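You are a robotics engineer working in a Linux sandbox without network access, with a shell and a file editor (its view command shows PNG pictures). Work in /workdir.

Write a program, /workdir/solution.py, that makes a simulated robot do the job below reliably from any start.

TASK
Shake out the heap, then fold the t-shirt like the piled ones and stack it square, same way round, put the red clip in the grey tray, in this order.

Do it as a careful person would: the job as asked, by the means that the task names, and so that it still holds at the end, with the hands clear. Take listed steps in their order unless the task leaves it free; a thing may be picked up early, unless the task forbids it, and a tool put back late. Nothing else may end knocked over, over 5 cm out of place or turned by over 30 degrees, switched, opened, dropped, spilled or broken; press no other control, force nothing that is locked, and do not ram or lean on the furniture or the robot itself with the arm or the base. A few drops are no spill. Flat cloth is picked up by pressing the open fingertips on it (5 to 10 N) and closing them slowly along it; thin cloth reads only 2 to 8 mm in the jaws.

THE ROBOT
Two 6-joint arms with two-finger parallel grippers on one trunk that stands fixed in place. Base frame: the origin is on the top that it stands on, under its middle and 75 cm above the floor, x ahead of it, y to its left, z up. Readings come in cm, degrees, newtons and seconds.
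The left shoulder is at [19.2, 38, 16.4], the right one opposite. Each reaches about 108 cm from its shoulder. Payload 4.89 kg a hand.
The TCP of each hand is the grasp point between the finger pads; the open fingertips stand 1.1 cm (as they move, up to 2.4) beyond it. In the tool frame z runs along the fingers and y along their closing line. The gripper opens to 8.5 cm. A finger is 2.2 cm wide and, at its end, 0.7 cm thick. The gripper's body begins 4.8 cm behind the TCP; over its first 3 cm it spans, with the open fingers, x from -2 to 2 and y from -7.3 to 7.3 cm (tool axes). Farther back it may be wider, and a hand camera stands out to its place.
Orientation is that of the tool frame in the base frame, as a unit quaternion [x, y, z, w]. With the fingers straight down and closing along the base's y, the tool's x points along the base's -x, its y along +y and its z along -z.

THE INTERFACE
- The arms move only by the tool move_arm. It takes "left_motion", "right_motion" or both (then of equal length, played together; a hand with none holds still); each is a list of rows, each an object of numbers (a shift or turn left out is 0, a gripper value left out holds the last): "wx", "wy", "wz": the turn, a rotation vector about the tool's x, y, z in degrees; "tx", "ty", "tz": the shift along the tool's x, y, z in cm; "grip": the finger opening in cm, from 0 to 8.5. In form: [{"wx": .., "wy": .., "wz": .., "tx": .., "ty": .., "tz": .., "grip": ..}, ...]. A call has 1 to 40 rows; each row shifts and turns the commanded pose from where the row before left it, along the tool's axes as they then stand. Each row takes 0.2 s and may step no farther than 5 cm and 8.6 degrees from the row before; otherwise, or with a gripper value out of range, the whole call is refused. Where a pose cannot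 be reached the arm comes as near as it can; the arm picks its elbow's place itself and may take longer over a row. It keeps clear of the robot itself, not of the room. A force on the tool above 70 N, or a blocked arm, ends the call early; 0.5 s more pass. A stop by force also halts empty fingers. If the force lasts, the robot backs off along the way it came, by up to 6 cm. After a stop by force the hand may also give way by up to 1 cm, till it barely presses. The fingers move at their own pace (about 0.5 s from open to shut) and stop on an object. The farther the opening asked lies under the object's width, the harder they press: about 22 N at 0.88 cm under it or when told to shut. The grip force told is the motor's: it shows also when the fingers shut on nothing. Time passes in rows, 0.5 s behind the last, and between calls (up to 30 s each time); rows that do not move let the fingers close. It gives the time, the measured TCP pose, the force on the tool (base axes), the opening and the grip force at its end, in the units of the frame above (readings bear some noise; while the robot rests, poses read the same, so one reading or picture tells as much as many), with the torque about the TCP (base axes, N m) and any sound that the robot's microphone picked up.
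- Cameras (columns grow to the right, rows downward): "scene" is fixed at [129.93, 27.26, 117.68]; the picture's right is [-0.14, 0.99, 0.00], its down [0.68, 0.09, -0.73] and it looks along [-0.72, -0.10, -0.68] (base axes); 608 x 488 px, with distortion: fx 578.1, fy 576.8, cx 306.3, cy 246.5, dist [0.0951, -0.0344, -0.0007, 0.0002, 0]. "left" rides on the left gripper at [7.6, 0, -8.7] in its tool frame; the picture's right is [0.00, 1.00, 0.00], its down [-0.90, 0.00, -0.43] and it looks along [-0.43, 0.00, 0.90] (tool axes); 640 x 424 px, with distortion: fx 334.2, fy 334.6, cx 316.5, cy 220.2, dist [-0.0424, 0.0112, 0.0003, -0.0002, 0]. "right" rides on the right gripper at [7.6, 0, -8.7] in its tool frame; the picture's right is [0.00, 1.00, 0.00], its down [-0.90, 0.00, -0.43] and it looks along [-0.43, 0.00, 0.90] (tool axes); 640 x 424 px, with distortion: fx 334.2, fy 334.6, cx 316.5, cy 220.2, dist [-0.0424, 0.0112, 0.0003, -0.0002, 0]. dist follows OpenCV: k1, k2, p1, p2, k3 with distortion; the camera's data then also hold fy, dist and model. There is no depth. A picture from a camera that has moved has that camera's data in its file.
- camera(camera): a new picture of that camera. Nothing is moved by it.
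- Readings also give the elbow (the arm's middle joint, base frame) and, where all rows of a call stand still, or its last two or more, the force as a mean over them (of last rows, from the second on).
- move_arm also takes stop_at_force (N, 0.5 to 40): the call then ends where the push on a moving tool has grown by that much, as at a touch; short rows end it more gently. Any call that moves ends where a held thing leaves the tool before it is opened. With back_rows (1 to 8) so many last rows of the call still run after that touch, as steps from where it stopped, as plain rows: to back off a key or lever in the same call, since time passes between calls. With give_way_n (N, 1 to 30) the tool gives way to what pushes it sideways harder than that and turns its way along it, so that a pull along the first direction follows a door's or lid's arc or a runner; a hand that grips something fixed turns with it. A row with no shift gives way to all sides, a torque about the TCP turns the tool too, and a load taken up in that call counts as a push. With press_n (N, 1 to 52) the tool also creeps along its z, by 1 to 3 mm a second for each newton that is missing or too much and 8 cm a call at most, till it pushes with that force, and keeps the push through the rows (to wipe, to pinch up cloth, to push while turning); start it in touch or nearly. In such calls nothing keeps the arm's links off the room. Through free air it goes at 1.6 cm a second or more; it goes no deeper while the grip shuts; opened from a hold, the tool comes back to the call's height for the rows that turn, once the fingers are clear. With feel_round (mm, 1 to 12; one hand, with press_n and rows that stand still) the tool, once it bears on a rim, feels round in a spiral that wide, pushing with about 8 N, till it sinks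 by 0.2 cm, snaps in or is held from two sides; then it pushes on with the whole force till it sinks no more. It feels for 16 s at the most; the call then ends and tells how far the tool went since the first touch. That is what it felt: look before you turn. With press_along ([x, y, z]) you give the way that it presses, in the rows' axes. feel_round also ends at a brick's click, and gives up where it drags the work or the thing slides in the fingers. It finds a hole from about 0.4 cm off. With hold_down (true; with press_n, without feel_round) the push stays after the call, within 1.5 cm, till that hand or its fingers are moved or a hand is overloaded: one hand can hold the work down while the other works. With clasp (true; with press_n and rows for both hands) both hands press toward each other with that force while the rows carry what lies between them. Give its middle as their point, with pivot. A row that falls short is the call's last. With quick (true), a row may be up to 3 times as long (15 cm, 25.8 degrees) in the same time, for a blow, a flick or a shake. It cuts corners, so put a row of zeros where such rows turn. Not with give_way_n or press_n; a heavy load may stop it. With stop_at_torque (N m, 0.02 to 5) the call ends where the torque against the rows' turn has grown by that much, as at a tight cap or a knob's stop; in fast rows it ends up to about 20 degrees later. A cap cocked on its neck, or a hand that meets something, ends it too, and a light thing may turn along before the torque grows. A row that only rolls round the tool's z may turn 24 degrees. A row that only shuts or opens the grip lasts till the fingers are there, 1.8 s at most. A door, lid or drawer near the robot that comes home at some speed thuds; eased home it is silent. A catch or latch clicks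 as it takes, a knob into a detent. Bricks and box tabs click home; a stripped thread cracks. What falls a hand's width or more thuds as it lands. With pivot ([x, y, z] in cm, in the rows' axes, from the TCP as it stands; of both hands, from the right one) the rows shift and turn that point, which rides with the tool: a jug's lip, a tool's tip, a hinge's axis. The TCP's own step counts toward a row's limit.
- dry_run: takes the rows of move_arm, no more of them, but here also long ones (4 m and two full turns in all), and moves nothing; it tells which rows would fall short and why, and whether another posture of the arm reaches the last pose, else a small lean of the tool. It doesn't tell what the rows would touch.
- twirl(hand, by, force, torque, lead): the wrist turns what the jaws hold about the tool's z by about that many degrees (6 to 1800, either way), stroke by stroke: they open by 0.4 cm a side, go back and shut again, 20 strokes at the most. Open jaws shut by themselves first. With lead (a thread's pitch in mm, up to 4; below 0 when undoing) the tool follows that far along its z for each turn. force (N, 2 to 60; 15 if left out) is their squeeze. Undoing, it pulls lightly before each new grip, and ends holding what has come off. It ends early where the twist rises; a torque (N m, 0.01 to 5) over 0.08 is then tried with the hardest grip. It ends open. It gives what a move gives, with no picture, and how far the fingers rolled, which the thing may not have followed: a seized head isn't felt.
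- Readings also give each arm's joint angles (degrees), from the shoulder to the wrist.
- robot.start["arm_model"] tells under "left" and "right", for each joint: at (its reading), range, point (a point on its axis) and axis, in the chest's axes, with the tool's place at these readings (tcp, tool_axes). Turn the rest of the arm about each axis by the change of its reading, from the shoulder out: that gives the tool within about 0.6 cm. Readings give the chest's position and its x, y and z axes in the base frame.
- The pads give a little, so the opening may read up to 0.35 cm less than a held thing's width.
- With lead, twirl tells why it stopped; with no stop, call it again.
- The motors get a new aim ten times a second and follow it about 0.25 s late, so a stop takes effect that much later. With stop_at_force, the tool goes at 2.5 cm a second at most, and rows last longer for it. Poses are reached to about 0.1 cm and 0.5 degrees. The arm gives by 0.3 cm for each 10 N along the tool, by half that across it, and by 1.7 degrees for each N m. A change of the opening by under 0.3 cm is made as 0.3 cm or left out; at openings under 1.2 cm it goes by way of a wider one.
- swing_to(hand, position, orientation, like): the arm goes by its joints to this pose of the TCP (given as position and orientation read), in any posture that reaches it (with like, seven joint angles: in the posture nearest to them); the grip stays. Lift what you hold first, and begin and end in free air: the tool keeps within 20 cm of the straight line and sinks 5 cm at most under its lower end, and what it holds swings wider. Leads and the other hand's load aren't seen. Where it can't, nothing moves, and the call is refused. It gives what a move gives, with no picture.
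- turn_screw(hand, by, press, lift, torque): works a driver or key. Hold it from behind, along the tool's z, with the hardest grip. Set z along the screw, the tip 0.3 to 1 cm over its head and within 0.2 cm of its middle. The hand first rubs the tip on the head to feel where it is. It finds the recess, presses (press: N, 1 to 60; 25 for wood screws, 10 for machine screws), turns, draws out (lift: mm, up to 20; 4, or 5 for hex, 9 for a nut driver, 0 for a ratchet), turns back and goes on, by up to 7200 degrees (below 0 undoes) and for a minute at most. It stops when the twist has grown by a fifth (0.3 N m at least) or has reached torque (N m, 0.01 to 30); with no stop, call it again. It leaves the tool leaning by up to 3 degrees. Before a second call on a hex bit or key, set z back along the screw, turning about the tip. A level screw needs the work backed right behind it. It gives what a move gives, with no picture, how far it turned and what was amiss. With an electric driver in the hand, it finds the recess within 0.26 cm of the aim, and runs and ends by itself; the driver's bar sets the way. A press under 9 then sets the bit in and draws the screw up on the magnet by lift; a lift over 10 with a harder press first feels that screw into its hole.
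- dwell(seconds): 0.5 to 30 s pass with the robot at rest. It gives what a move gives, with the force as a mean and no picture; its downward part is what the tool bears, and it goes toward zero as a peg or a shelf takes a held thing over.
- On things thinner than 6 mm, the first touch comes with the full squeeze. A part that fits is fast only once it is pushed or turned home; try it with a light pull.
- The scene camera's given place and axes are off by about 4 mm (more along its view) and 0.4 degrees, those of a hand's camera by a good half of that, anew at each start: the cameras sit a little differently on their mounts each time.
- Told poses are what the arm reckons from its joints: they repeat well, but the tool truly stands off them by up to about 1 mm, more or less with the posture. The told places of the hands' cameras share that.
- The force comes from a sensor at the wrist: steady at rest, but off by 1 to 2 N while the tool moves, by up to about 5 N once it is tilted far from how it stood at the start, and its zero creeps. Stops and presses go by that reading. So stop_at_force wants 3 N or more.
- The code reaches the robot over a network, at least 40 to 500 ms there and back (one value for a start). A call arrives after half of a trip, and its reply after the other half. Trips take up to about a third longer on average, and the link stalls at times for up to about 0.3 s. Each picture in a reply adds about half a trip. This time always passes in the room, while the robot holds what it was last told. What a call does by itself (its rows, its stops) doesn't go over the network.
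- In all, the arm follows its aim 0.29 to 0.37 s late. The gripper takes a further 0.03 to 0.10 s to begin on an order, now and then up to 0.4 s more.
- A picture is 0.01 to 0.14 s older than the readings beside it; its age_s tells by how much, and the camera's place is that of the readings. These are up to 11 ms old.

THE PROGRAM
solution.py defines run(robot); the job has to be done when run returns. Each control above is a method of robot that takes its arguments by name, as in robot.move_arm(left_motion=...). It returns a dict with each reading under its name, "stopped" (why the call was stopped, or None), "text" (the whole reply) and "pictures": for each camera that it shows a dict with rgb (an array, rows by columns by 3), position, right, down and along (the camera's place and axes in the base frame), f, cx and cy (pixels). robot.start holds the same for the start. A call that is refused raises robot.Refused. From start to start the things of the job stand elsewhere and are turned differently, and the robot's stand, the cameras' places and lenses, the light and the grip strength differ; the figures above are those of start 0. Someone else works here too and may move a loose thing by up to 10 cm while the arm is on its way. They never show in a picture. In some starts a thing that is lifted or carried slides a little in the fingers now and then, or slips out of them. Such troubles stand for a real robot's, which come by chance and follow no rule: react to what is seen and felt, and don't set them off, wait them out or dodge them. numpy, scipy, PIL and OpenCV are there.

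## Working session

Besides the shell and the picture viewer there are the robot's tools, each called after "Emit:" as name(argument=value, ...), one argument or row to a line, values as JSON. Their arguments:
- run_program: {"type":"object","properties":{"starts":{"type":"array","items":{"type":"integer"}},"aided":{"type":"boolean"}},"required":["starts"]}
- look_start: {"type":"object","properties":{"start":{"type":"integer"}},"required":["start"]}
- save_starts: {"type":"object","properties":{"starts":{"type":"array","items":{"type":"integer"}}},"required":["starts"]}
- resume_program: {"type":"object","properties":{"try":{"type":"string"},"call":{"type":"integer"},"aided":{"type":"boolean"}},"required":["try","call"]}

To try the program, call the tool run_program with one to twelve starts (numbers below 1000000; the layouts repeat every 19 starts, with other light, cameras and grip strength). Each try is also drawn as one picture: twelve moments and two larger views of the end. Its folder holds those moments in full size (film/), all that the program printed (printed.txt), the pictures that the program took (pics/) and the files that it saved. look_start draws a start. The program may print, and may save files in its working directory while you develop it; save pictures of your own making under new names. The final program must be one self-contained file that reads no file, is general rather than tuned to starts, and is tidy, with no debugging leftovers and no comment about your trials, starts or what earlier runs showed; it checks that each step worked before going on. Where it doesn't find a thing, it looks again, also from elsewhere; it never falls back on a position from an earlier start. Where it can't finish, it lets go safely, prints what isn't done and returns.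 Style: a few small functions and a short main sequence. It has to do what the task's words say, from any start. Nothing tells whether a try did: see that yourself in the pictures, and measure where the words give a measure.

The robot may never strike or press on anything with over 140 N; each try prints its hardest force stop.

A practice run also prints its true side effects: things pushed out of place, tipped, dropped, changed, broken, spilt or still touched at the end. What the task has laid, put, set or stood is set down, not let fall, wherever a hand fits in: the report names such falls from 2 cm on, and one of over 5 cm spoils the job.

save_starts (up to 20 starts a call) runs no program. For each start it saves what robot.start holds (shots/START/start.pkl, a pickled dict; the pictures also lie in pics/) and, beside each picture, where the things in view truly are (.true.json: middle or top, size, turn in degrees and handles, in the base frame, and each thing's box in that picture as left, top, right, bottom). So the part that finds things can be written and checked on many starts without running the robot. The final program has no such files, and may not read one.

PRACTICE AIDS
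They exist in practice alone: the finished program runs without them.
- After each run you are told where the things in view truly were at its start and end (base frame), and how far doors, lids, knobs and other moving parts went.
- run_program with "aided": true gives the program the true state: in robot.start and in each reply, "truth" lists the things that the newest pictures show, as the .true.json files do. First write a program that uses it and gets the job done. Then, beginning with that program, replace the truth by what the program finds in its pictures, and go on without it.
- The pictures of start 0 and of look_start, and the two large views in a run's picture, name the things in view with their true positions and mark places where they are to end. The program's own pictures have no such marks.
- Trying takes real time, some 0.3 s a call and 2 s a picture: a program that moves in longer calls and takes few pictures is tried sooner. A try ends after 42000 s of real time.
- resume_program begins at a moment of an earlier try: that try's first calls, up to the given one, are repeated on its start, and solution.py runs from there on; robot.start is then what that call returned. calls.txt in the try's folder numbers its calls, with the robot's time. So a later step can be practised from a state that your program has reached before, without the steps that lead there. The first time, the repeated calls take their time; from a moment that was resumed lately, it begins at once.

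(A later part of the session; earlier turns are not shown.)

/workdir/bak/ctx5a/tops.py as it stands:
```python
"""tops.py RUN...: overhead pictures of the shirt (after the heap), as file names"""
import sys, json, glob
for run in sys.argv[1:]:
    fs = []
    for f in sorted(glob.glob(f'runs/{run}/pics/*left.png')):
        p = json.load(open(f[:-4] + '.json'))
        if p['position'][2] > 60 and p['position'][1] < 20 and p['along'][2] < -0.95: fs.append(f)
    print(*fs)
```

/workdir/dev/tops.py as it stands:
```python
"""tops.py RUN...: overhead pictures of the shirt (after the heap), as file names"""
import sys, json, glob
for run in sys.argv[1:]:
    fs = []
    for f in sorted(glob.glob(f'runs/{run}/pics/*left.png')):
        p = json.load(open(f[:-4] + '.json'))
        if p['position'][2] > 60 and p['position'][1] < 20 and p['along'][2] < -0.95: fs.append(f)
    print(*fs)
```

Emit:
run_program(
  starts=[38,39,40,41,42,45,46,49,50,51,52,54],
  aided=true,
)

```text
start 38: the program ran to its end; ended at 468 s after 218 calls; force stops 0; side effects: none; picture: runs/035_start38/film.png
truly, at the start (base frame, cm): teal t-shirt middle [26.9, 10.1, 3.7], its own corners (two of the hem, then the upper outer ends) [[18.9, 10.1, 0.2], [26.3, 11.3, 0.1], [31.8, 0.7, 0.1], [21.5, 18.3, 0.1]], the middle of its top edge [35.2, 8.8, 0.5], 19% lying open; red clip middle [30.9, 50.8, 1.6], turned 156.0 degrees; grey tray top [21.2, 44.1, 1.0], turned 95.0 degrees; washcloth middle [17.0, 59.8, 2.2], its own corners [[18.1, 64.6, 0.3], [10.9, 55.8, 0.3], [20.4, 57.7, 3.9], [26.3, 66.8, 0.3]], 28% lying open; clip tray middle [21.2, 44.1, 2.0], turned 95.0 degrees; returns board middle [26.4, 44.5, 0.3], turned 95.0 degrees; folded teal t-shirt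 middle [31.0, -25.0, 3.7], turned 88.0 degrees; folded teal t-shirt middle [31.2, -24.0, 1.6], turned 86.0 degrees; stock board middle [31.8, -24.6, 0.3], turned 87.0 degrees
truly, at the end (base frame, cm): teal t-shirt middle [41.5, 8.8, 1.5], its own corners (two of the hem, then the upper outer ends) [[39.9, 30.9, 0.2], [43.8, 22.5, 2.8], [42.0, -6.1, 3.6], [29.0, 8.7, 0.1]], the middle of its top edge [37.0, -3.8, 1.3], 45% lying open; red clip middle [21.3, 44.1, 2.0], turned -171.0 degrees; grey tray top [21.2, 44.1, 1.0], turned 95.0 degrees; folded teal t-shirt middle [31.0, -25.0, 3.7], turned 88.0 degrees; folded teal t-shirt middle [31.2, -24.0, 1.6], turned 86.0 degrees; stock board middle [31.8, -24.6, 0.3], turned 87.0 degrees; returns board middle [26.4, 44.5, 0.3], turned 95.0 degrees; clip tray middle [21.2, 44.1, 2.0], turned 95.0 degrees; left drawer of the table middle [30.2, -26.0, -9.5], slid to 0.0 (shut 0.0, open 31.0); right drawer of the table middle [30.2, 34.0, -9.5], slid to 0.0 (shut 0.0, open 31.0)
truly, parts that move: left drawer of the table slides from 0 (shut) to 310 (open) mm: 0 at the start, 0 to 0 on the way, 0 at the end; right drawer of the table slides from 0 (shut) to 310 (open) mm: 0 at the start, 0 to 0 on the way, 0 at the end; brown mailer left front ear turns from 90 (shut) to 0 (open) degrees: -0 at the start, -0 to -0 on the way, -0 at the end; brown mailer front wall turns from 90 (shut) to 0 (open) degrees: 0 at the start, 0 to 0 on the way, 0 at the end; brown mailer right front ear turns from 90 (shut) to 0 (open) degrees: -0 at the start, -0 to -0 on the way, -0 at the end
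Shirt: the hem did not stay open
Shirt: the hem did not come to lie open
Not done: the shirt is not folded and stacked

start 39: the program ran to its end; ended at 666 s after 291 calls; force stops 0; side effects: none; picture: runs/035_start39/film.png
truly, at the start (base frame, cm): teal t-shirt middle [26.1, 9.9, 3.7], its own corners (two of the hem, then the upper outer ends) [[34.1, 9.9, 0.2], [26.7, 8.7, 0.1], [21.2, 19.3, 0.1], [31.5, 1.7, 0.1]], the middle of its top edge [17.8, 11.2, 0.5], 19% lying open; red clip middle [35.5, 38.1, 1.6], turned -30.0 degrees; grey tray top [25.9, 42.6, 1.0], turned 89.0 degrees; washcloth middle [17.0, 59.8, 2.2], its own corners [[18.1, 64.6, 0.3], [10.9, 55.8, 0.3], [20.4, 57.7, 3.9], [26.3, 66.8, 0.3]], 28% lying open; clip tray middle [25.9, 42.6, 2.0], turned 89.0 degrees; returns board middle [31.1, 42.5, 0.3], turned 89.0 degrees
truly, at the end (base frame, cm): teal t-shirt middle [33.7, -26.6, 6.1], its own corners (two of the hem, then the upper outer ends) [[23.1, -33.3, 6.6], [23.5, -19.5, 5.6], [32.7, -30.4, 5.5], [29.9, -26.6, 5.7]], the middle of its top edge [22.9, -24.3, 5.3], 28% lying open; red clip middle [26.0, 42.6, 2.0], turned 2.0 degrees; grey tray top [25.9, 42.6, 1.0], turned 89.0 degrees; folded teal t-shirt middle [32.1, -26.7, 3.7], turned 84.0 degrees; folded teal t-shirt middle [32.3, -25.3, 1.6], turned 82.0 degrees; stock board middle [32.8, -26.3, 0.3], turned 83.0 degrees; returns board middle [31.1, 42.5, 0.3], turned 89.0 degrees; clip tray middle [25.9, 42.6, 2.0], turned 89.0 degrees; left drawer of the table middle [30.2, -26.0, -9.5], slid to 0.0 (shut 0.0, open 31.0); right drawer of the table middle [30.2, 34.0, -9.5], slid to 0.0 (shut 0.0, open 31.0)
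truly, parts that move: left drawer of the table slides from 0 (shut) to 310 (open) mm: 0 at the start, 0 to 0 on the way, 0 at the end; right drawer of the table slides from 0 (shut) to 310 (open) mm: 0 at the start, 0 to 0 on the way, 0 at the end; brown mailer left front ear turns from 90 (shut) to 0 (open) degrees: -0 at the start, -0 to -0 on the way, -0 at the end; brown mailer front wall turns from 90 (shut) to 0 (open) degrees: 0 at the start, 0 to 0 on the way, 0 at the end; brown mailer right front ear turns from 90 (shut) to 0 (open) degrees: -0 at the start, -0 to -0 on the way, -0 at the end
Shirt: the hem did not come to lie open

start 40: the program ran to its end; ended at 361 s after 176 calls; force stops 0; side effects: none; picture: runs/035_start40/film.png
truly, at the start (base frame, cm): teal t-shirt middle [26.1, 14.9, 3.7], its own corners (two of the hem, then the upper outer ends) [[34.1, 14.9, 0.2], [26.7, 13.7, 0.1], [21.2, 24.3, 0.1], [31.5, 6.7, 0.1]], the middle of its top edge [17.8, 16.2, 0.5], 19% lying open; red clip middle [38.9, 54.7, 1.6], turned 143.0 degrees; grey tray top [25.0, 45.5, 1.0], turned 104.0 degrees; returns board middle [30.1, 46.8, 0.3], turned 104.0 degrees; clip tray middle [25.0, 45.5, 2.0], turned 104.0 degrees; washcloth middle [17.0, 64.8, 2.2], its own corners [[18.1, 69.6, 0.3], [10.9, 60.8, 0.3], [20.4, 62.7, 3.9], [26.3, 71.8, 0.3]], 28% lying open; right drawer of the table middle [30.2, 39.0, -9.5], slid to 0.0 (shut 0.0, open 31.0); folded teal t-shirt middle [28.3, -23.0, 3.7], turned 79.0 degrees; folded teal t-shirt middle [28.7, -21.9, 1.6], turned 76.0 degrees; stock board middle [29.2, -22.7, 0.3], turned 77.0 degrees
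truly, at the end (base frame, cm): teal t-shirt middle [31.6, 11.7, 0.9], its own corners (two of the hem, then the upper outer ends) [[46.6, 20.5, 2.0], [44.9, 2.2, 1.6], [18.8, -3.0, 1.4], [21.5, 20.5, 2.5]], the middle of its top edge [18.1, 12.0, 0.2], 61% lying open; red clip middle [25.3, 45.6, 2.0], turned -169.0 degrees; grey tray top [25.0, 45.5, 1.0], turned 104.0 degrees; folded teal t-shirt middle [28.3, -23.0, 3.7], turned 79.0 degrees; folded teal t-shirt middle [28.7, -21.9, 1.6], turned 76.0 degrees; stock board middle [29.2, -22.7, 0.3], turned 77.0 degrees; clip tray middle [25.0, 45.5, 2.0], turned 104.0 degrees; returns board middle [30.1, 46.8, 0.3], turned 104.0 degrees; left drawer of the table middle [30.2, -21.0, -9.5], slid to 0.0 (shut 0.0, open 31.0); right drawer of the table middle [30.2, 39.0, -9.5], slid to 0.0 (shut 0.0, open 31.0)
truly, parts that move: right drawer of the table slides from 0 (shut) to 310 (open) mm: 0 at the start, 0 to 0 on the way, 0 at the end; left drawer of the table slides from 0 (shut) to 310 (open) mm: 0 at the start, 0 to 0 on the way, 0 at the end
Shirt: the hem did not come to lie open
Shirt: the hem did not come to lie open
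Not done: the shirt is not folded and stacked

start 41: the program ran to its end; ended at 710 s after 321 calls; force stops 0; side effects: none; picture: runs/035_start41/film.png
truly, at the start (base frame, cm): teal t-shirt middle [26.1, 19.9, 3.7], its own corners (two of the hem, then the upper outer ends) [[34.1, 19.9, 0.2], [26.7, 18.7, 0.1], [21.2, 29.3, 0.1], [31.5, 11.7, 0.1]], the middle of its top edge [17.8, 21.2, 0.5], 19% lying open; red clip middle [42.4, 58.2, 1.5], turned -142.0 degrees; grey tray top [27.0, 52.1, 1.0], turned 29.0 degrees; washcloth middle [17.0, 69.8, 2.2], its own corners [[18.1, 74.6, 0.3], [10.9, 65.8, 0.3], [20.4, 67.7, 3.9], [26.3, 76.8, 0.3]], 28% lying open; clip tray middle [27.0, 52.1, 2.0], turned 29.0 degrees; folded teal t-shirt middle [26.1, -19.7, 3.7], turned 97.0 degrees; returns board middle [30.5, 55.0, 0.3], turned 90.0 degrees; folded teal t-shirt middle [25.9, -19.3, 1.6], turned 95.0 degrees; stock board middle [26.8, -19.1, 0.3], turned 96.0 degrees
truly, at the end (base frame, cm): teal t-shirt middle [29.1, -19.1, 6.3], its own corners (two of the hem, then the upper outer ends) [[20.9, -28.5, 6.0], [19.3, -14.8, 5.7], [22.7, -15.7, 6.7], [23.8, -17.4, 7.9]], the middle of its top edge [18.2, -18.0, 5.6], 27% lying open; red clip middle [27.7, 52.6, 2.0], turned -154.0 degrees; grey tray top [27.0, 52.1, 1.0], turned 29.0 degrees; folded teal t-shirt middle [27.9, -19.9, 3.7], turned 95.0 degrees; folded teal t-shirt middle [27.6, -19.3, 1.6], turned 93.0 degrees; stock board middle [28.6, -19.3, 0.3], turned 94.0 degrees; left drawer of the table middle [30.2, -16.0, -9.5], slid to 0.0 (shut 0.0, open 31.0); clip tray middle [27.0, 52.1, 2.0], turned 29.0 degrees; returns board middle [30.5, 55.0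, 0.3], turned 90.0 degrees; right drawer of the table middle [30.2, 44.0, -9.5], slid to 0.0 (shut 0.0, open 31.0)
truly, parts that move: left drawer of the table slides from 0 (shut) to 310 (open) mm: 0 at the start, 0 to 0 on the way, 0 at the end; right drawer of the table slides from 0 (shut) to 310 (open) mm: 0 at the start, 0 to 0 on the way, 0 at the end; brown mailer left front ear turns from 90 (shut) to 0 (open) degrees: -0 at the start, -0 to -0 on the way, -0 at the end; brown mailer front wall turns from 90 (shut) to 0 (open) degrees: 0 at the start, 0 to 0 on the way, 0 at the end; brown mailer right front ear turns from 90 (shut) to 0 (open) degrees: -0 at the start, -0 to -0 on the way, -0 at the end
Shirt: an arm fell short

start 42: the program ran to its end; ended at 692 s after 254 calls; force stops 0; side effects: none; picture: runs/035_start42/film.png
truly, at the start (base frame, cm): teal t-shirt middle [37.8, 67.1, 3.7], its own corners (two of the hem, then the upper outer ends) [[37.3, 75.0, 0.2], [38.9, 67.8, 0.1], [28.8, 61.6, 0.1], [45.7, 73.1, 0.2]], the middle of its top edge [37.1, 58.7, 0.5], 19% lying open; red clip middle [36.5, 50.5, 1.6], turned 0.0 degrees; grey tray top [24.8, 44.6, 1.0], turned -17.0 degrees; washcloth middle [12.0, 64.8, 2.2], its own corners [[13.1, 69.6, 0.3], [5.9, 60.8, 0.3], [15.4, 62.7, 3.9], [21.3, 71.8, 0.3]], 28% lying open; clip tray middle [24.8, 44.6, 2.0], turned -17.0 degrees; returns board middle [27.0, 47.2, 0.3], turned 101.0 degrees; folded teal t-shirt middle [26.3, -20.9, 3.7], turned 103.0 degrees; folded teal t-shirt middle [26.1, -20.7, 1.6], turned 101.0 degrees; stock board middle [26.9, -20.3, 0.3], turned 102.0 degrees
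truly, at the end (base frame, cm): teal t-shirt middle [28.0, -20.4, 6.3], its own corners (two of the hem, then the upper outer ends) [[19.1, -27.6, 5.5], [17.9, -20.6, 5.7], [23.4, -19.5, 6.1], [24.0, -25.0, 6.7]], the middle of its top edge [17.7, -22.5, 5.4], 25% lying open; red clip middle [24.8, 44.9, 2.0], turned 9.0 degrees; grey tray top [24.8, 44.6, 1.0], turned -17.0 degrees; folded teal t-shirt middle [26.3, -20.9, 3.7], turned 103.0 degrees; folded teal t-shirt middle [26.1, -20.7, 1.6], turned 101.0 degrees; stock board middle [26.9, -20.3, 0.3], turned 102.0 degrees; clip tray middle [24.8, 44.6, 2.0], turned -17.0 degrees; returns board middle [27.0, 47.2, 0.3], turned 101.0 degrees; left drawer of the table middle [25.2, -21.0, -9.5], slid to 0.0 (shut 0.0, open 31.0); right drawer of the table middle [25.2, 39.0, -9.5], slid to 0.0 (shut 0.0, open 31.0)
truly, parts that move: left drawer of the table slides from 0 (shut) to 310 (open) mm: 0 at the start, 0 to 0 on the way, 0 at the end; right drawer of the table slides from 0 (shut) to 310 (open) mm: 0 at the start, 0 to 0 on the way, 0 at the end; brown mailer left front ear turns from 90 (shut) to 0 (open) degrees: -0 at the start, -0 to -0 on the way, -0 at the end; brown mailer front wall turns from 90 (shut) to 0 (open) degrees: 0 at the start, 0 to 0 on the way, 0 at the end; brown mailer right front ear turns from 90 (shut) to 0 (open) degrees: -0 at the start, -0 to -0 on the way, -0 at the end

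start 45: the program ran to its end; ended at 644 s after 301 calls; force stops 0; side effects: none; picture: runs/035_start45/film.png
truly, at the start (base frame, cm): teal t-shirt middle [26.1, 19.9, 3.7], its own corners (two of the hem, then the upper outer ends) [[34.1, 19.9, 0.2], [26.7, 18.7, 0.1], [21.2, 29.3, 0.1], [31.5, 11.7, 0.1]], the middle of its top edge [17.8, 21.2, 0.5], 19% lying open; red clip middle [34.0, 61.5, 1.4], turned 0.0 degrees; grey tray top [28.7, 50.3, 1.0], turned 93.0 degrees; washcloth middle [17.0, 69.8, 2.2], its own corners [[18.1, 74.6, 0.3], [10.9, 65.8, 0.3], [20.4, 67.7, 3.9], [26.3, 76.8, 0.3]], 28% lying open; folded teal t-shirt middle [30.1, -18.5, 3.7], turned 80.0 degrees; folded teal t-shirt middle [30.4, -17.2, 1.6], turned 78.0 degrees; clip tray middle [28.7, 50.3, 2.0], turned 93.0 degrees; stock board middle [30.9, -18.1, 0.3], turned 79.0 degrees; returns board middle [32.0, 54.5, 0.3], turned 91.0 degrees
truly, at the end (base frame, cm): teal t-shirt middle [34.3, 16.6, 0.6], its own corners (two of the hem, then the upper outer ends) [[11.7, 9.2, 1.4], [11.6, 27.6, 1.1], [46.1, 35.4, 1.2], [47.7, 10.9, 2.8]], the middle of its top edge [52.6, 15.2, -1.3], 71% lying open; red clip middle [28.8, 50.3, 2.0], turned 20.0 degrees; grey tray top [28.7, 50.3, 1.0], turned 93.0 degrees; folded teal t-shirt middle [30.1, -18.5, 3.7], turned 80.0 degrees; folded teal t-shirt middle [30.4, -17.2, 1.6], turned 78.0 degrees; stock board middle [30.9, -18.1, 0.3], turned 79.0 degrees; left drawer of the table middle [30.2, -16.0, -9.5], slid to 0.0 (shut 0.0, open 31.0); clip tray middle [28.7, 50.3, 2.0], turned 93.0 degrees; returns board middle [32.0, 54.5, 0.3], turned 91.0 degrees; right drawer of the table middle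 [30.2, 44.0, -9.5], slid to 0.0 (shut 0.0, open 31.0)
truly, parts that move: left drawer of the table slides from 0 (shut) to 310 (open) mm: 0 at the start, 0 to 0 on the way, 0 at the end; right drawer of the table slides from 0 (shut) to 310 (open) mm: 0 at the start, 0 to 0 on the way, 0 at the end; brown mailer left front ear turns from 90 (shut) to 0 (open) degrees: -0 at the start, -0 to -0 on the way, -0 at the end; brown mailer front wall turns from 90 (shut) to 0 (open) degrees: 0 at the start, 0 to 0 on the way, 0 at the end; brown mailer right front ear turns from 90 (shut) to 0 (open) degrees: -0 at the start, -0 to -0 on the way, -0 at the end
Shirt: the hem did not stay open
Shirt: an arm fell short
Not done: the shirt is not folded and stacked

start 46: the program ran to its end; ended at 520 s after 227 calls; force stops 0; side effects: none; picture: runs/035_start46/film.png
truly, at the start (base frame, cm): teal t-shirt middle [26.9, 20.1, 3.7], its own corners (two of the hem, then the upper outer ends) [[18.9, 20.1, 0.2], [26.3, 21.3, 0.1], [31.8, 10.7, 0.1], [21.5, 28.3, 0.1]], the middle of its top edge [35.2, 18.8, 0.5], 19% lying open; red clip middle [40.3, 61.9, 1.4], turned -10.0 degrees; grey tray top [30.1, 49.2, 1.0], turned 164.0 degrees; washcloth middle [17.0, 69.8, 2.2], its own corners [[18.1, 74.6, 0.3], [10.9, 65.8, 0.3], [20.4, 67.7, 3.9], [26.3, 76.8, 0.3]], 28% lying open; returns board middle [30.5, 55.0, 0.3], turned 90.0 degrees; clip tray middle [30.1, 49.2, 2.0], turned 164.0 degrees; folded teal t-shirt middle [28.5, -18.5, 3.7], turned 72.0 degrees; folded teal t-shirt middle [29.0, -17.9, 1.6], turned 70.0 degrees; stock board middle [29.3, -18.3, 0.3], turned 71.0 degrees
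truly, at the end (base frame, cm): teal t-shirt middle [32.8, 14.8, 0.7], its own corners (two of the hem, then the upper outer ends) [[46.4, 0.3, 2.8], [44.6, 29.1, 1.8], [20.3, 28.1, 2.4], [20.3, 2.7, 2.1]], the middle of its top edge [17.3, 15.1, 0.2], 73% lying open; red clip middle [29.6, 49.3, 2.0], turned 19.0 degrees; grey tray top [30.1, 49.2, 1.0], turned 164.0 degrees; folded teal t-shirt middle [28.5, -18.5, 3.7], turned 72.0 degrees; folded teal t-shirt middle [29.0, -17.9, 1.6], turned 70.0 degrees; stock board middle [29.3, -18.3, 0.3], turned 71.0 degrees; clip tray middle [30.1, 49.2, 2.0], turned 164.0 degrees; left drawer of the table middle [30.2, -16.0, -9.5], slid to 0.0 (shut 0.0, open 31.0); returns board middle [30.5, 55.0, 0.3], turned 90.0 degrees; right drawer of the table middle [30.2, 44.0, -9.5], slid to 0.0 (shut 0.0, open 31.0)
truly, parts that move: left drawer of the table slides from 0 (shut) to 310 (open) mm: 0 at the start, 0 to 0 on the way, 0 at the end; right drawer of the table slides from 0 (shut) to 310 (open) mm: 0 at the start, 0 to 0 on the way, 0 at the end; brown mailer front wall turns from 90 (shut) to 0 (open) degrees: 0 at the start, 0 to 0 on the way, 0 at the end; brown mailer left front ear turns from 90 (shut) to 0 (open) degrees: -0 at the start, -0 to -0 on the way, -0 at the end; brown mailer right front ear turns from 90 (shut) to 0 (open) degrees: -0 at the start, -0 to -0 on the way, -0 at the end
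Shirt: the hem did not come to lie open
Shirt: stopped in row 25 (left hand): the arm was blocked (arm near the other arm); the commanded pose is now the measured one
Not done: the shirt is not folded and stacked

start 49: the program ran to its end; ended at 429 s after 194 calls; force stops 0; side effects: none; picture: runs/035_start49/film.png
truly, at the start (base frame, cm): teal t-shirt middle [26.9, 15.1, 3.7], its own corners (two of the hem, then the upper outer ends) [[18.9, 15.1, 0.2], [26.3, 16.3, 0.1], [31.8, 5.7, 0.1], [21.5, 23.3, 0.1]], the middle of its top edge [35.2, 13.8, 0.5], 19% lying open; red clip middle [42.3, 54.4, 1.4], turned -78.0 degrees; grey tray top [26.1, 47.3, 1.0], turned 100.0 degrees; returns board middle [31.3, 48.3, 0.3], turned 100.0 degrees; clip tray middle [26.1, 47.3, 2.0], turned 100.0 degrees; washcloth middle [17.0, 64.8, 2.2], its own corners [[18.1, 69.6, 0.3], [10.9, 60.8, 0.3], [20.4, 62.7, 3.9], [26.3, 71.8, 0.3]], 28% lying open; folded teal t-shirt middle [29.8, -20.1, 3.7], turned 92.0 degrees; folded teal t-shirt middle [29.9, -19.4, 1.6], turned 90.0 degrees; right drawer of the table middle [30.2, 39.0, -9.5], slid to 0.0 (shut 0.0, open 31.0); stock board middle [30.5, -19.6, 0.3], turned 91.0 degrees
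truly, at the end (base frame, cm): teal t-shirt middle [31.2, 16.5, 0.8], its own corners (two of the hem, then the upper outer ends) [[47.0, 1.0, 2.4], [47.3, 28.5, 2.2], [19.3, 31.0, 0.1], [18.3, 4.8, 3.9]], the middle of its top edge [16.9, 17.0, 0.2], 75% lying open; red clip middle [26.8, 47.7, 2.0], turned 16.0 degrees; grey tray top [26.1, 47.4, 1.0], turned 101.0 degrees; folded teal t-shirt middle [29.8, -20.1, 3.7], turned 92.0 degrees; folded teal t-shirt middle [29.9, -19.4, 1.6], turned 90.0 degrees; stock board middle [30.5, -19.6, 0.3], turned 91.0 degrees; clip tray middle [26.1, 47.4, 2.0], turned 101.0 degrees; returns board middle [31.3, 48.3, 0.3], turned 100.0 degrees; left drawer of the table middle [30.2, -21.0, -9.5], slid to 0.0 (shut 0.0, open 31.0); right drawer of the table middle [30.2, 39.0, -9.5], slid to 0.0 (shut 0.0, open 31.0)
truly, parts that move: right drawer of the table slides from 0 (shut) to 310 (open) mm: 0 at the start, 0 to 0 on the way, 0 at the end; left drawer of the table slides from 0 (shut) to 310 (open) mm: 0 at the start, 0 to 0 on the way, 0 at the end; brown mailer left front ear turns from 90 (shut) to 0 (open) degrees: -0 at the start, -0 to -0 on the way, -0 at the end; brown mailer front wall turns from 90 (shut) to 0 (open) degrees: 0 at the start, 0 to 0 on the way, 0 at the end; brown mailer right front ear turns from 90 (shut) to 0 (open) degrees: -0 at the start, -0 to -0 on the way, -0 at the end
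Shirt: the hem did not come to lie open
Shirt: an arm fell short
Not done: the shirt is not folded and stacked

start 50: the program ran to its end; ended at 641 s after 288 calls; force stops 0; side effects: none; picture: runs/035_start50/film.png
truly, at the start (base frame, cm): teal t-shirt middle [26.9, 10.1, 3.7], its own corners (two of the hem, then the upper outer ends) [[18.9, 10.1, 0.2], [26.3, 11.3, 0.1], [31.8, 0.7, 0.1], [21.5, 18.3, 0.1]], the middle of its top edge [35.2, 8.8, 0.5], 19% lying open; red clip middle [31.6, 48.8, 1.6], turned 83.0 degrees; grey tray top [21.4, 43.1, 1.0], turned 96.0 degrees; washcloth middle [17.0, 59.8, 2.2], its own corners [[18.1, 64.6, 0.3], [10.9, 55.8, 0.3], [20.4, 57.7, 3.9], [26.3, 66.8, 0.3]], 28% lying open; clip tray middle [21.4, 43.1, 2.0], turned 96.0 degrees; returns board middle [26.6, 43.7, 0.3], turned 96.0 degrees; folded teal t-shirt middle [30.7, -27.5, 3.7], turned 108.0 degrees; folded teal t-shirt middle [30.4, -27.0, 1.6], turned 106.0 degrees; stock board middle [31.2, -26.8, 0.3], turned 107.0 degrees
truly, at the end (base frame, cm): teal t-shirt middle [33.7, 11.2, 0.9], its own corners (two of the hem, then the upper outer ends) [[34.7, 27.2, 0.4], [48.1, 24.6, 0.4], [46.1, -0.4, 3.7], [14.9, 10.9, 0.5]], the middle of its top edge [28.1, -7.0, 0.3], 75% lying open; red clip middle [31.8, 10.0, 1.4], turned -88.0 degrees; grey tray top [21.4, 43.1, 1.0], turned 96.0 degrees; folded teal t-shirt middle [30.7, -27.5, 3.7], turned 108.0 degrees; folded teal t-shirt middle [30.4, -27.0, 1.6], turned 106.0 degrees; stock board middle [31.2, -26.8, 0.3], turned 107.0 degrees; returns board middle [26.6, 43.7, 0.3], turned 96.0 degrees; clip tray middle [21.4, 43.1, 2.0], turned 96.0 degrees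; left drawer of the table middle [30.2, -26.0, -9.5], slid to 0.0 (shut 0.0, open 31.0); right drawer of the table middle [30.2, 34.0, -9.5], slid to 0.0 (shut 0.0, open 31.0)
truly, parts that move: left drawer of the table slides from 0 (shut) to 310 (open) mm: 0 at the start, 0 to 0 on the way, 0 at the end; right drawer of the table slides from 0 (shut) to 310 (open) mm: 0 at the start, 0 to 0 on the way, 0 at the end; brown mailer left outer wall turns from 90 (shut) to 0 (open) degrees: -0 at the start, -0 to -0 on the way, -0 at the end; brown mailer left inner wall turns from 90 (shut) to 0 (open) degrees: 0 at the start, 0 to 0 on the way, 0 at the end; brown mailer left front ear turns from 90 (shut) to 0 (open) degrees: -0 at the start, -0 to -0 on the way, -0 at the end; brown mailer front wall turns from 90 (shut) to 0 (open) degrees: 0 at the start, 0 to 0 on the way, 0 at the end; brown mailer right inner wall turns from 90 (shut) to 0 (open) degrees: 0 at the start, 0 to 0 on the way, 0 at the end; brown mailer right outer wall turns from 90 (shut) to 0 (open) degrees: -0 at the start, -0 to -0 on the way, -0 at the end
Shirt: the hem did not stay open
Shirt: the hem did not come to lie open
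Not done: the shirt is not folded and stacked
Not done: the clip did not stay in the tray

start 51: the program ran to its end; ended at 509 s after 255 calls; force stops 0; side effects: return clip was dropped, not set down; red clip was let fall 10 cm into its place; picture: runs/035_start51/film.png
truly, at the start (base frame, cm): teal t-shirt middle [26.9, 20.1, 3.7], its own corners (two of the hem, then the upper outer ends) [[18.9, 20.1, 0.2], [26.3, 21.3, 0.1], [31.8, 10.7, 0.1], [21.5, 28.3, 0.1]], the middle of its top edge [35.2, 18.8, 0.5], 19% lying open; red clip middle [38.5, 54.8, 1.6], turned -153.0 degrees; grey tray top [30.2, 43.8, 0.9], turned 87.0 degrees; clip tray middle [30.2, 43.7, 1.8], turned 87.0 degrees; returns board middle [29.0, 51.8, 0.3], turned 100.0 degrees; folded teal t-shirt middle [32.6, -18.6, 3.7], turned 96.0 degrees; folded teal t-shirt middle [32.4, -18.1, 1.6], turned 94.0 degrees; stock board middle [33.3, -18.0, 0.3], turned 95.0 degrees; washcloth middle [17.0, 69.8, 2.2], its own corners [[18.1, 74.6, 0.3], [10.9, 65.8, 0.3], [20.4, 67.7, 3.9], [26.3, 76.8, 0.3]], 28% lying open
truly, at the end (base frame, cm): teal t-shirt middle [35.2, 37.2, 2.9], its own corners (two of the hem, then the upper outer ends) [[33.8, 22.9, 0.2], [39.8, 24.2, 0.4], [44.4, 45.9, 0.1], [25.9, 31.1, 0.7]], the middle of its top edge [34.1, 38.2, 2.3], 32% lying open; red clip middle [22.6, 42.3, 1.6], turned 54.0 degrees; folded teal t-shirt middle [32.6, -18.6, 3.7], turned 96.0 degrees; folded teal t-shirt middle [32.4, -18.1, 1.6], turned 94.0 degrees; stock board middle [33.3, -18.0, 0.3], turned 95.0 degrees; clip tray middle [30.2, 43.7, 1.8], turned 87.0 degrees; left drawer of the table middle [30.2, -16.0, -9.5], slid to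 0.0 (shut 0.0, open 31.0); returns board middle [29.0, 51.8, 0.3], turned 100.0 degrees; right drawer of the table middle [30.2, 44.0, -9.5], slid to 0.0 (shut 0.0, open 31.0)
truly, parts that move: left drawer of the table slides from 0 (shut) to 310 (open) mm: 0 at the start, 0 to 0 on the way, 0 at the end; right drawer of the table slides from 0 (shut) to 310 (open) mm: 0 at the start, 0 to 0 on the way, 0 at the end
Shirt: the hem did not come to lie open
Shirt: the hem did not come to lie open
Not done: the shirt is not folded and stacked
Not done: the clip or the tray was not found

start 52: the program ran to its end; ended at 676 s after 250 calls; force stops 0; side effects: none; picture: runs/035_start52/film.png
truly, at the start (base frame, cm): teal t-shirt middle [26.9, 20.1, 3.7], its own corners (two of the hem, then the upper outer ends) [[18.9, 20.1, 0.2], [26.3, 21.3, 0.1], [31.8, 10.7, 0.1], [21.5, 28.3, 0.1]], the middle of its top edge [35.2, 18.8, 0.5], 19% lying open; red clip middle [39.2, 52.7, 1.6], turned 142.0 degrees; grey tray top [25.5, 53.9, 1.0], turned 90.0 degrees; washcloth middle [17.0, 69.8, 2.2], its own corners [[18.1, 74.6, 0.3], [10.9, 65.8, 0.3], [20.4, 67.7, 3.9], [26.3, 76.8, 0.3]], 28% lying open; clip tray middle [25.5, 53.9, 2.0], turned 90.0 degrees; returns board middle [30.7, 53.9, 0.3], turned 90.0 degrees; folded teal t-shirt middle [27.7, -15.3, 3.7], turned 64.0 degrees
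truly, at the end (base frame, cm): teal t-shirt middle [44.0, 12.9, 2.1], its own corners (two of the hem, then the upper outer ends) [[36.2, 3.9, 0.7], [35.3, 8.3, 0.2], [44.7, 28.9, 0.1], [43.1, 6.5, 0.1]], the middle of its top edge [48.3, 22.6, 3.6], 25% lying open; red clip middle [26.0, 54.7, 2.0], turned -148.0 degrees; grey tray top [25.5, 53.9, 1.0], turned 90.0 degrees; folded teal t-shirt middle [27.7, -15.3, 3.7], turned 64.0 degrees; folded teal t-shirt middle [28.3, -15.1, 1.6], turned 62.0 degrees; stock board middle [28.6, -15.2, 0.3], turned 63.0 degrees; left drawer of the table middle [30.2, -16.0, -9.5], slid to 0.0 (shut 0.0, open 31.0); returns board middle [30.7, 53.9, 0.3], turned 90.0 degrees; clip tray middle [25.5, 53.9, 2.0], turned 90.0 degrees; right drawer of the table middle [30.2, 44.0, -9.5], slid to 0.0 (shut 0.0, open 31.0)
truly, parts that move: left drawer of the table slides from 0 (shut) to 310 (open) mm: 0 at the start, 0 to 0 on the way, 0 at the end; right drawer of the table slides from 0 (shut) to 310 (open) mm: 0 at the start, 0 to 0 on the way, 0 at the end; brown mailer left front ear turns from 90 (shut) to 0 (open) degrees: -0 at the start, -0 to -0 on the way, -0 at the end; brown mailer front wall turns from 90 (shut) to 0 (open) degrees: 0 at the start, 0 to 0 on the way, 0 at the end; brown mailer right front ear turns from 90 (shut) to 0 (open) degrees: -0 at the start, -0 to -0 on the way, -0 at the end
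Shirt: an arm fell short
Shirt: the hem did not come to lie open
Not done: the shirt is not folded and stacked

start 54: the program ran to its end; ended at 410 s after 190 calls; force stops 0; side effects: none; picture: runs/035_start54/film.png
truly, at the start (base frame, cm): teal t-shirt middle [26.9, 10.1, 3.7], its own corners (two of the hem, then the upper outer ends) [[18.9, 10.1, 0.2], [26.3, 11.3, 0.1], [31.8, 0.7, 0.1], [21.5, 18.3, 0.1]], the middle of its top edge [35.2, 8.8, 0.5], 19% lying open; red clip middle [36.9, 51.6, 1.5], turned -24.0 degrees; grey tray top [26.9, 43.7, 1.0], turned -94.0 degrees; washcloth middle [17.0, 59.8, 2.2], its own corners [[18.1, 64.6, 0.3], [10.9, 55.8, 0.3], [20.4, 57.7, 3.9], [26.3, 66.8, 0.3]], 28% lying open; clip tray middle [26.9, 43.7, 2.0], turned -94.0 degrees; returns board middle [30.5, 45.0, 0.3], turned 90.0 degrees
truly, at the end (base frame, cm): teal t-shirt middle [37.2, 8.4, 1.3], its own corners (two of the hem, then the upper outer ends) [[18.4, -6.0, 0.2], [26.1, 22.0, 0.9], [46.8, 23.6, 2.5], [44.2, -5.9, 2.3]], the middle of its top edge [33.9, 8.6, 1.0], 55% lying open; red clip middle [26.8, 43.8, 2.0], turned 4.0 degrees; grey tray top [26.8, 43.7, 1.0], turned -94.0 degrees; folded teal t-shirt middle [33.3, -28.4, 3.7], turned 92.0 degrees; folded teal t-shirt middle [33.3, -27.7, 1.6], turned 90.0 degrees; stock board middle [34.0, -27.9, 0.3], turned 91.0 degrees; clip tray middle [26.8, 43.7, 2.0], turned -94.0 degrees; returns board middle [30.5, 45.0, 0.3], turned 90.0 degrees; right drawer of the table middle [30.2, 34.0, -9.5], slid to 0.0 (shut 0.0, open 31.0)
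truly, parts that move: right drawer of the table slides from 0 (shut) to 310 (open) mm: 0 at the start, 0 to 0 on the way, 0 at the end
Shirt: the hem did not come to lie open
Shirt: the hem did not come to lie open
Not done: the shirt is not folded and stacked
```

```bash
cd /workdir; for s in 38 39 40 41 42 45 46 49 50 51 52 54; do echo -n "$s: "; python3 dev/tops.py 035_start$s | wc -w; done | tr '\n' ' '; python3 dev/orth.py 8 4 56 -18 44 0.26 0.5 $(for s in 40 54 46 49 51; do python3 dev/tops.py 035_start$s | tr ' ' '\n' | head -8; done)
```

```text
38: 10 39: 16 40: 8 41: 14 42: 16 45: 15 46: 13 49: 10 50: 12 51: 9 52: 12 54: 8 
```

View /workdir/view/a.png

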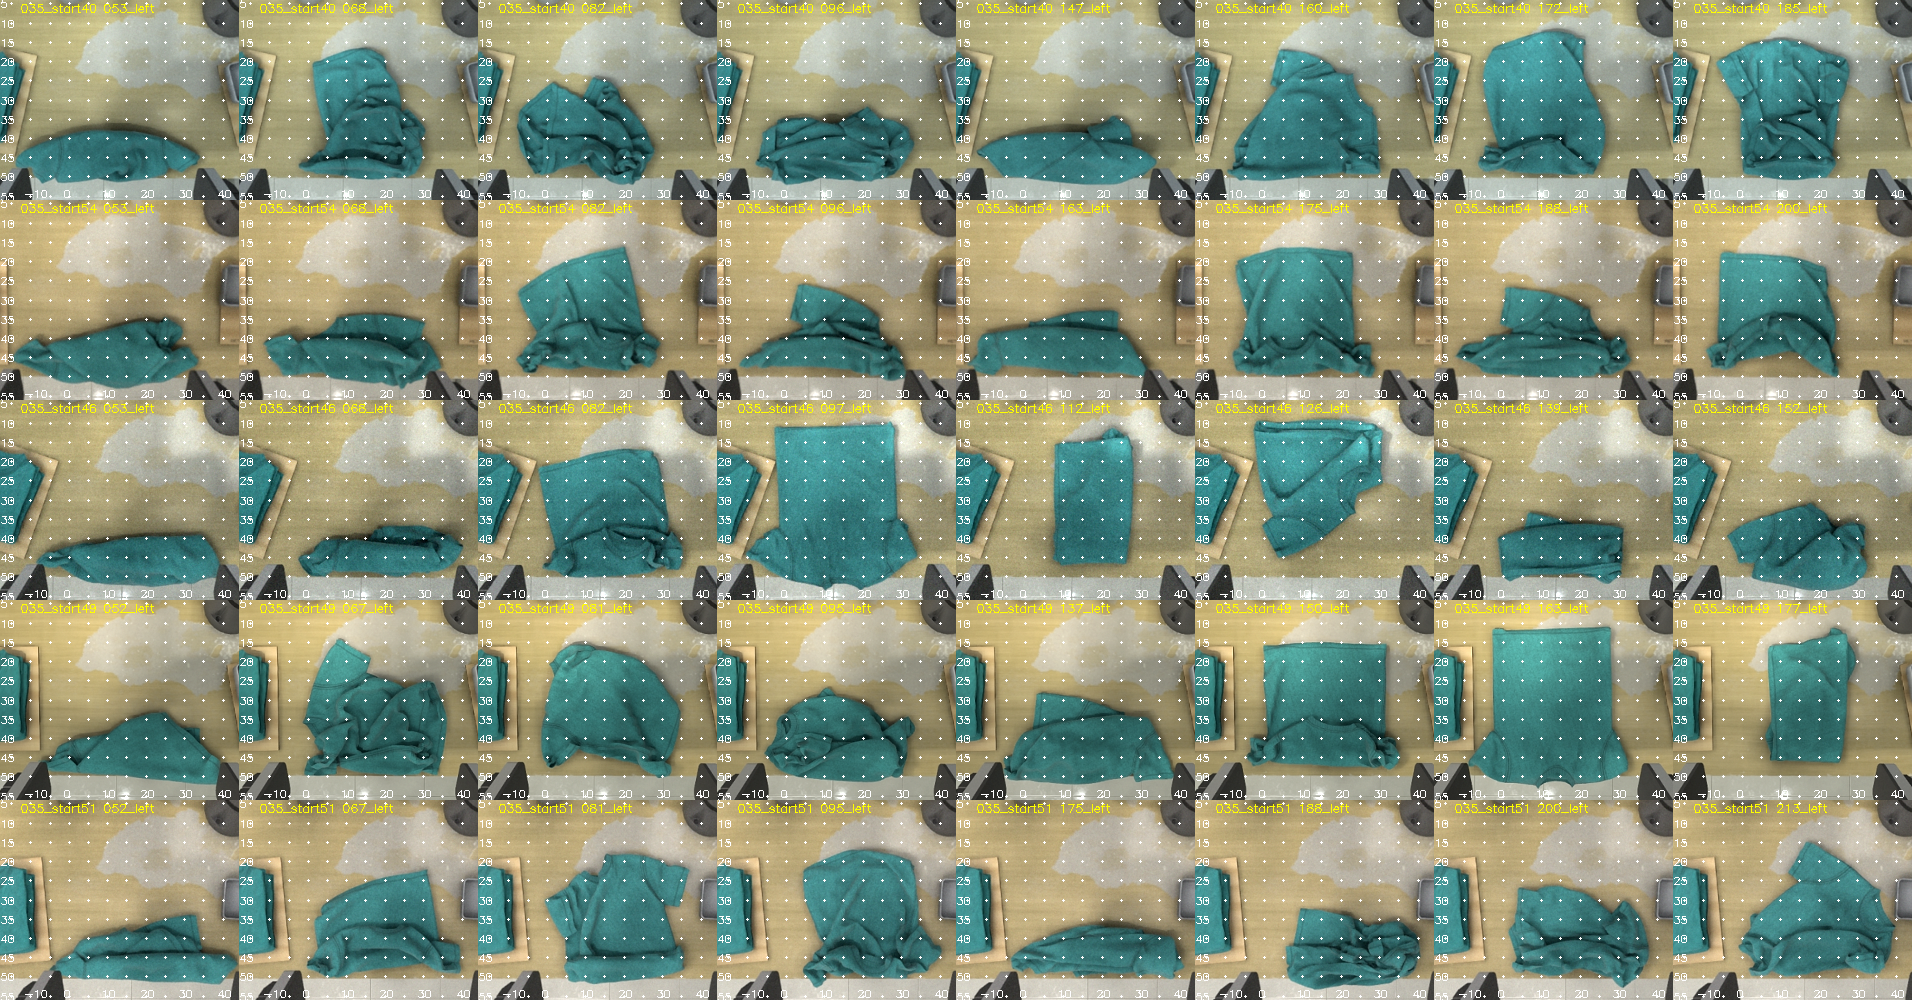

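```bash
cd /workdir; python3 dev/orth.py 10 4 56 -18 44 0.32 0.5 $(for s in 38 39 41 42 45 50 52; do python3 dev/tops.py 035_start$s | tr ' ' '\n' | head -10; done); for s in 41 45 46 49 52; do echo == $s; grep -B3 'TROUBLE \(an arm\|stopped\)' runs/035_start$s/log.txt | cut -c1-260; done
```

```text
== 41
[119] t=302 L42.1,-5.3,3.0 F5 w0.24 R13.0,-0.8,2.8 F3 w0.24 
[120] t=305 L42.2,13.3,4.3 F-3 w0.20 R12.9,10.1,3.8 F-3 w0.24 
[121] t=306 L42.2,16.2,8.2 F-3 w3.04 R12.9,12.7,7.2 F-3 w3.00  right handan: row 4 (row 4: the arm would meet the other arm; short by 0.7 cm and 0.0 degrees)
TROUBLE an arm fell short
== 45
[273] t=597 L44.5,-1.5,3.0 F6 w0.36 R15.1,-0.2,2.7 F3 w0.24 
[274] t=599 L43.5,14.5,4.3 F1 w0.36 R14.3,10.9,3.8 F1 w0.24 
[275] t=600 L43.3,17.0,7.3 F1 w2.96 R14.3,13.3,6.7 F1 w2.96  left hand n: row 4 (row 4: the arm would meet the other arm; short by 1.2 cm and 0.0 degrees) right handan: row 4 (row 4: the arm would meet the other arm; short by 1.2 cm and 0.0 degrees)
TROUBLE an arm fell short
== 46
sides [18.2 15.4] -0.6 [18.0, 15.6, 18.0, 16.4] reach -18.2 18.0 32.0 1098
sides [16.  15.4] -3.2 [17.6, 15.8, 17.4, 16.0] reach -18.0 18.2 34.6 1097
[201] t=473 L23.1,28.4,15.5 F0 w4.00 R22.5,5.2,14.7 F0 w4.04 stopped in row 25 (left hand): the arm was blocked (arm near the other arm); the commanded left hand n: row 24 (row 24: the arm would meet the other arm; short by 1.0 cm and 1.0 degrees) right handan
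TROUBLE stopped in row 25 (left hand): the arm was blocked (arm near the other arm); the commanded pose is now the measured one
== 49
sides [16.4 17.5] -0.6 [18.4, 15.6, 18.0, 16.0] reach -18.2 18.4 34.2 1107
sides [15.6 17.7] -4.5 [17.4, 15.6, 17.6, 15.4] reach -18.2 18.2 35.0 1107
[168] t=380 L20.3,30.7,13.5 F1 w4.08 R18.3,9.4,13.1 F0 w4.00  left hand n: row 24 (row 24: the arm would meet the other arm; short by 1.2 cm and 2.0 degrees) right handan: row 24 (row 24: the arm would meet the other arm; short by 1.1 cm and 0.0 degrees)
TROUBLE an arm fell short
== 52
[130] t=390 L42.5,-3.3,2.9 F4 w0.36 R13.1,-0.1,2.8 F4 w0.33 
[131] t=392 L42.1,14.3,4.4 F-1 w0.36 R12.8,11.2,3.8 F0 w0.33 
[132] t=394 L42.2,17.0,7.6 F-1 w3.03 R12.8,13.0,5.6 F0 w2.97  left hand n: row 4 (row 4: the arm would meet the other arm; short by 0.8 cm and 0.0 degrees) right handan: row 4 (row 4: the arm would meet the other arm; short by 2.5 cm and 0.0 degrees)
TROUBLE an arm fell short
```

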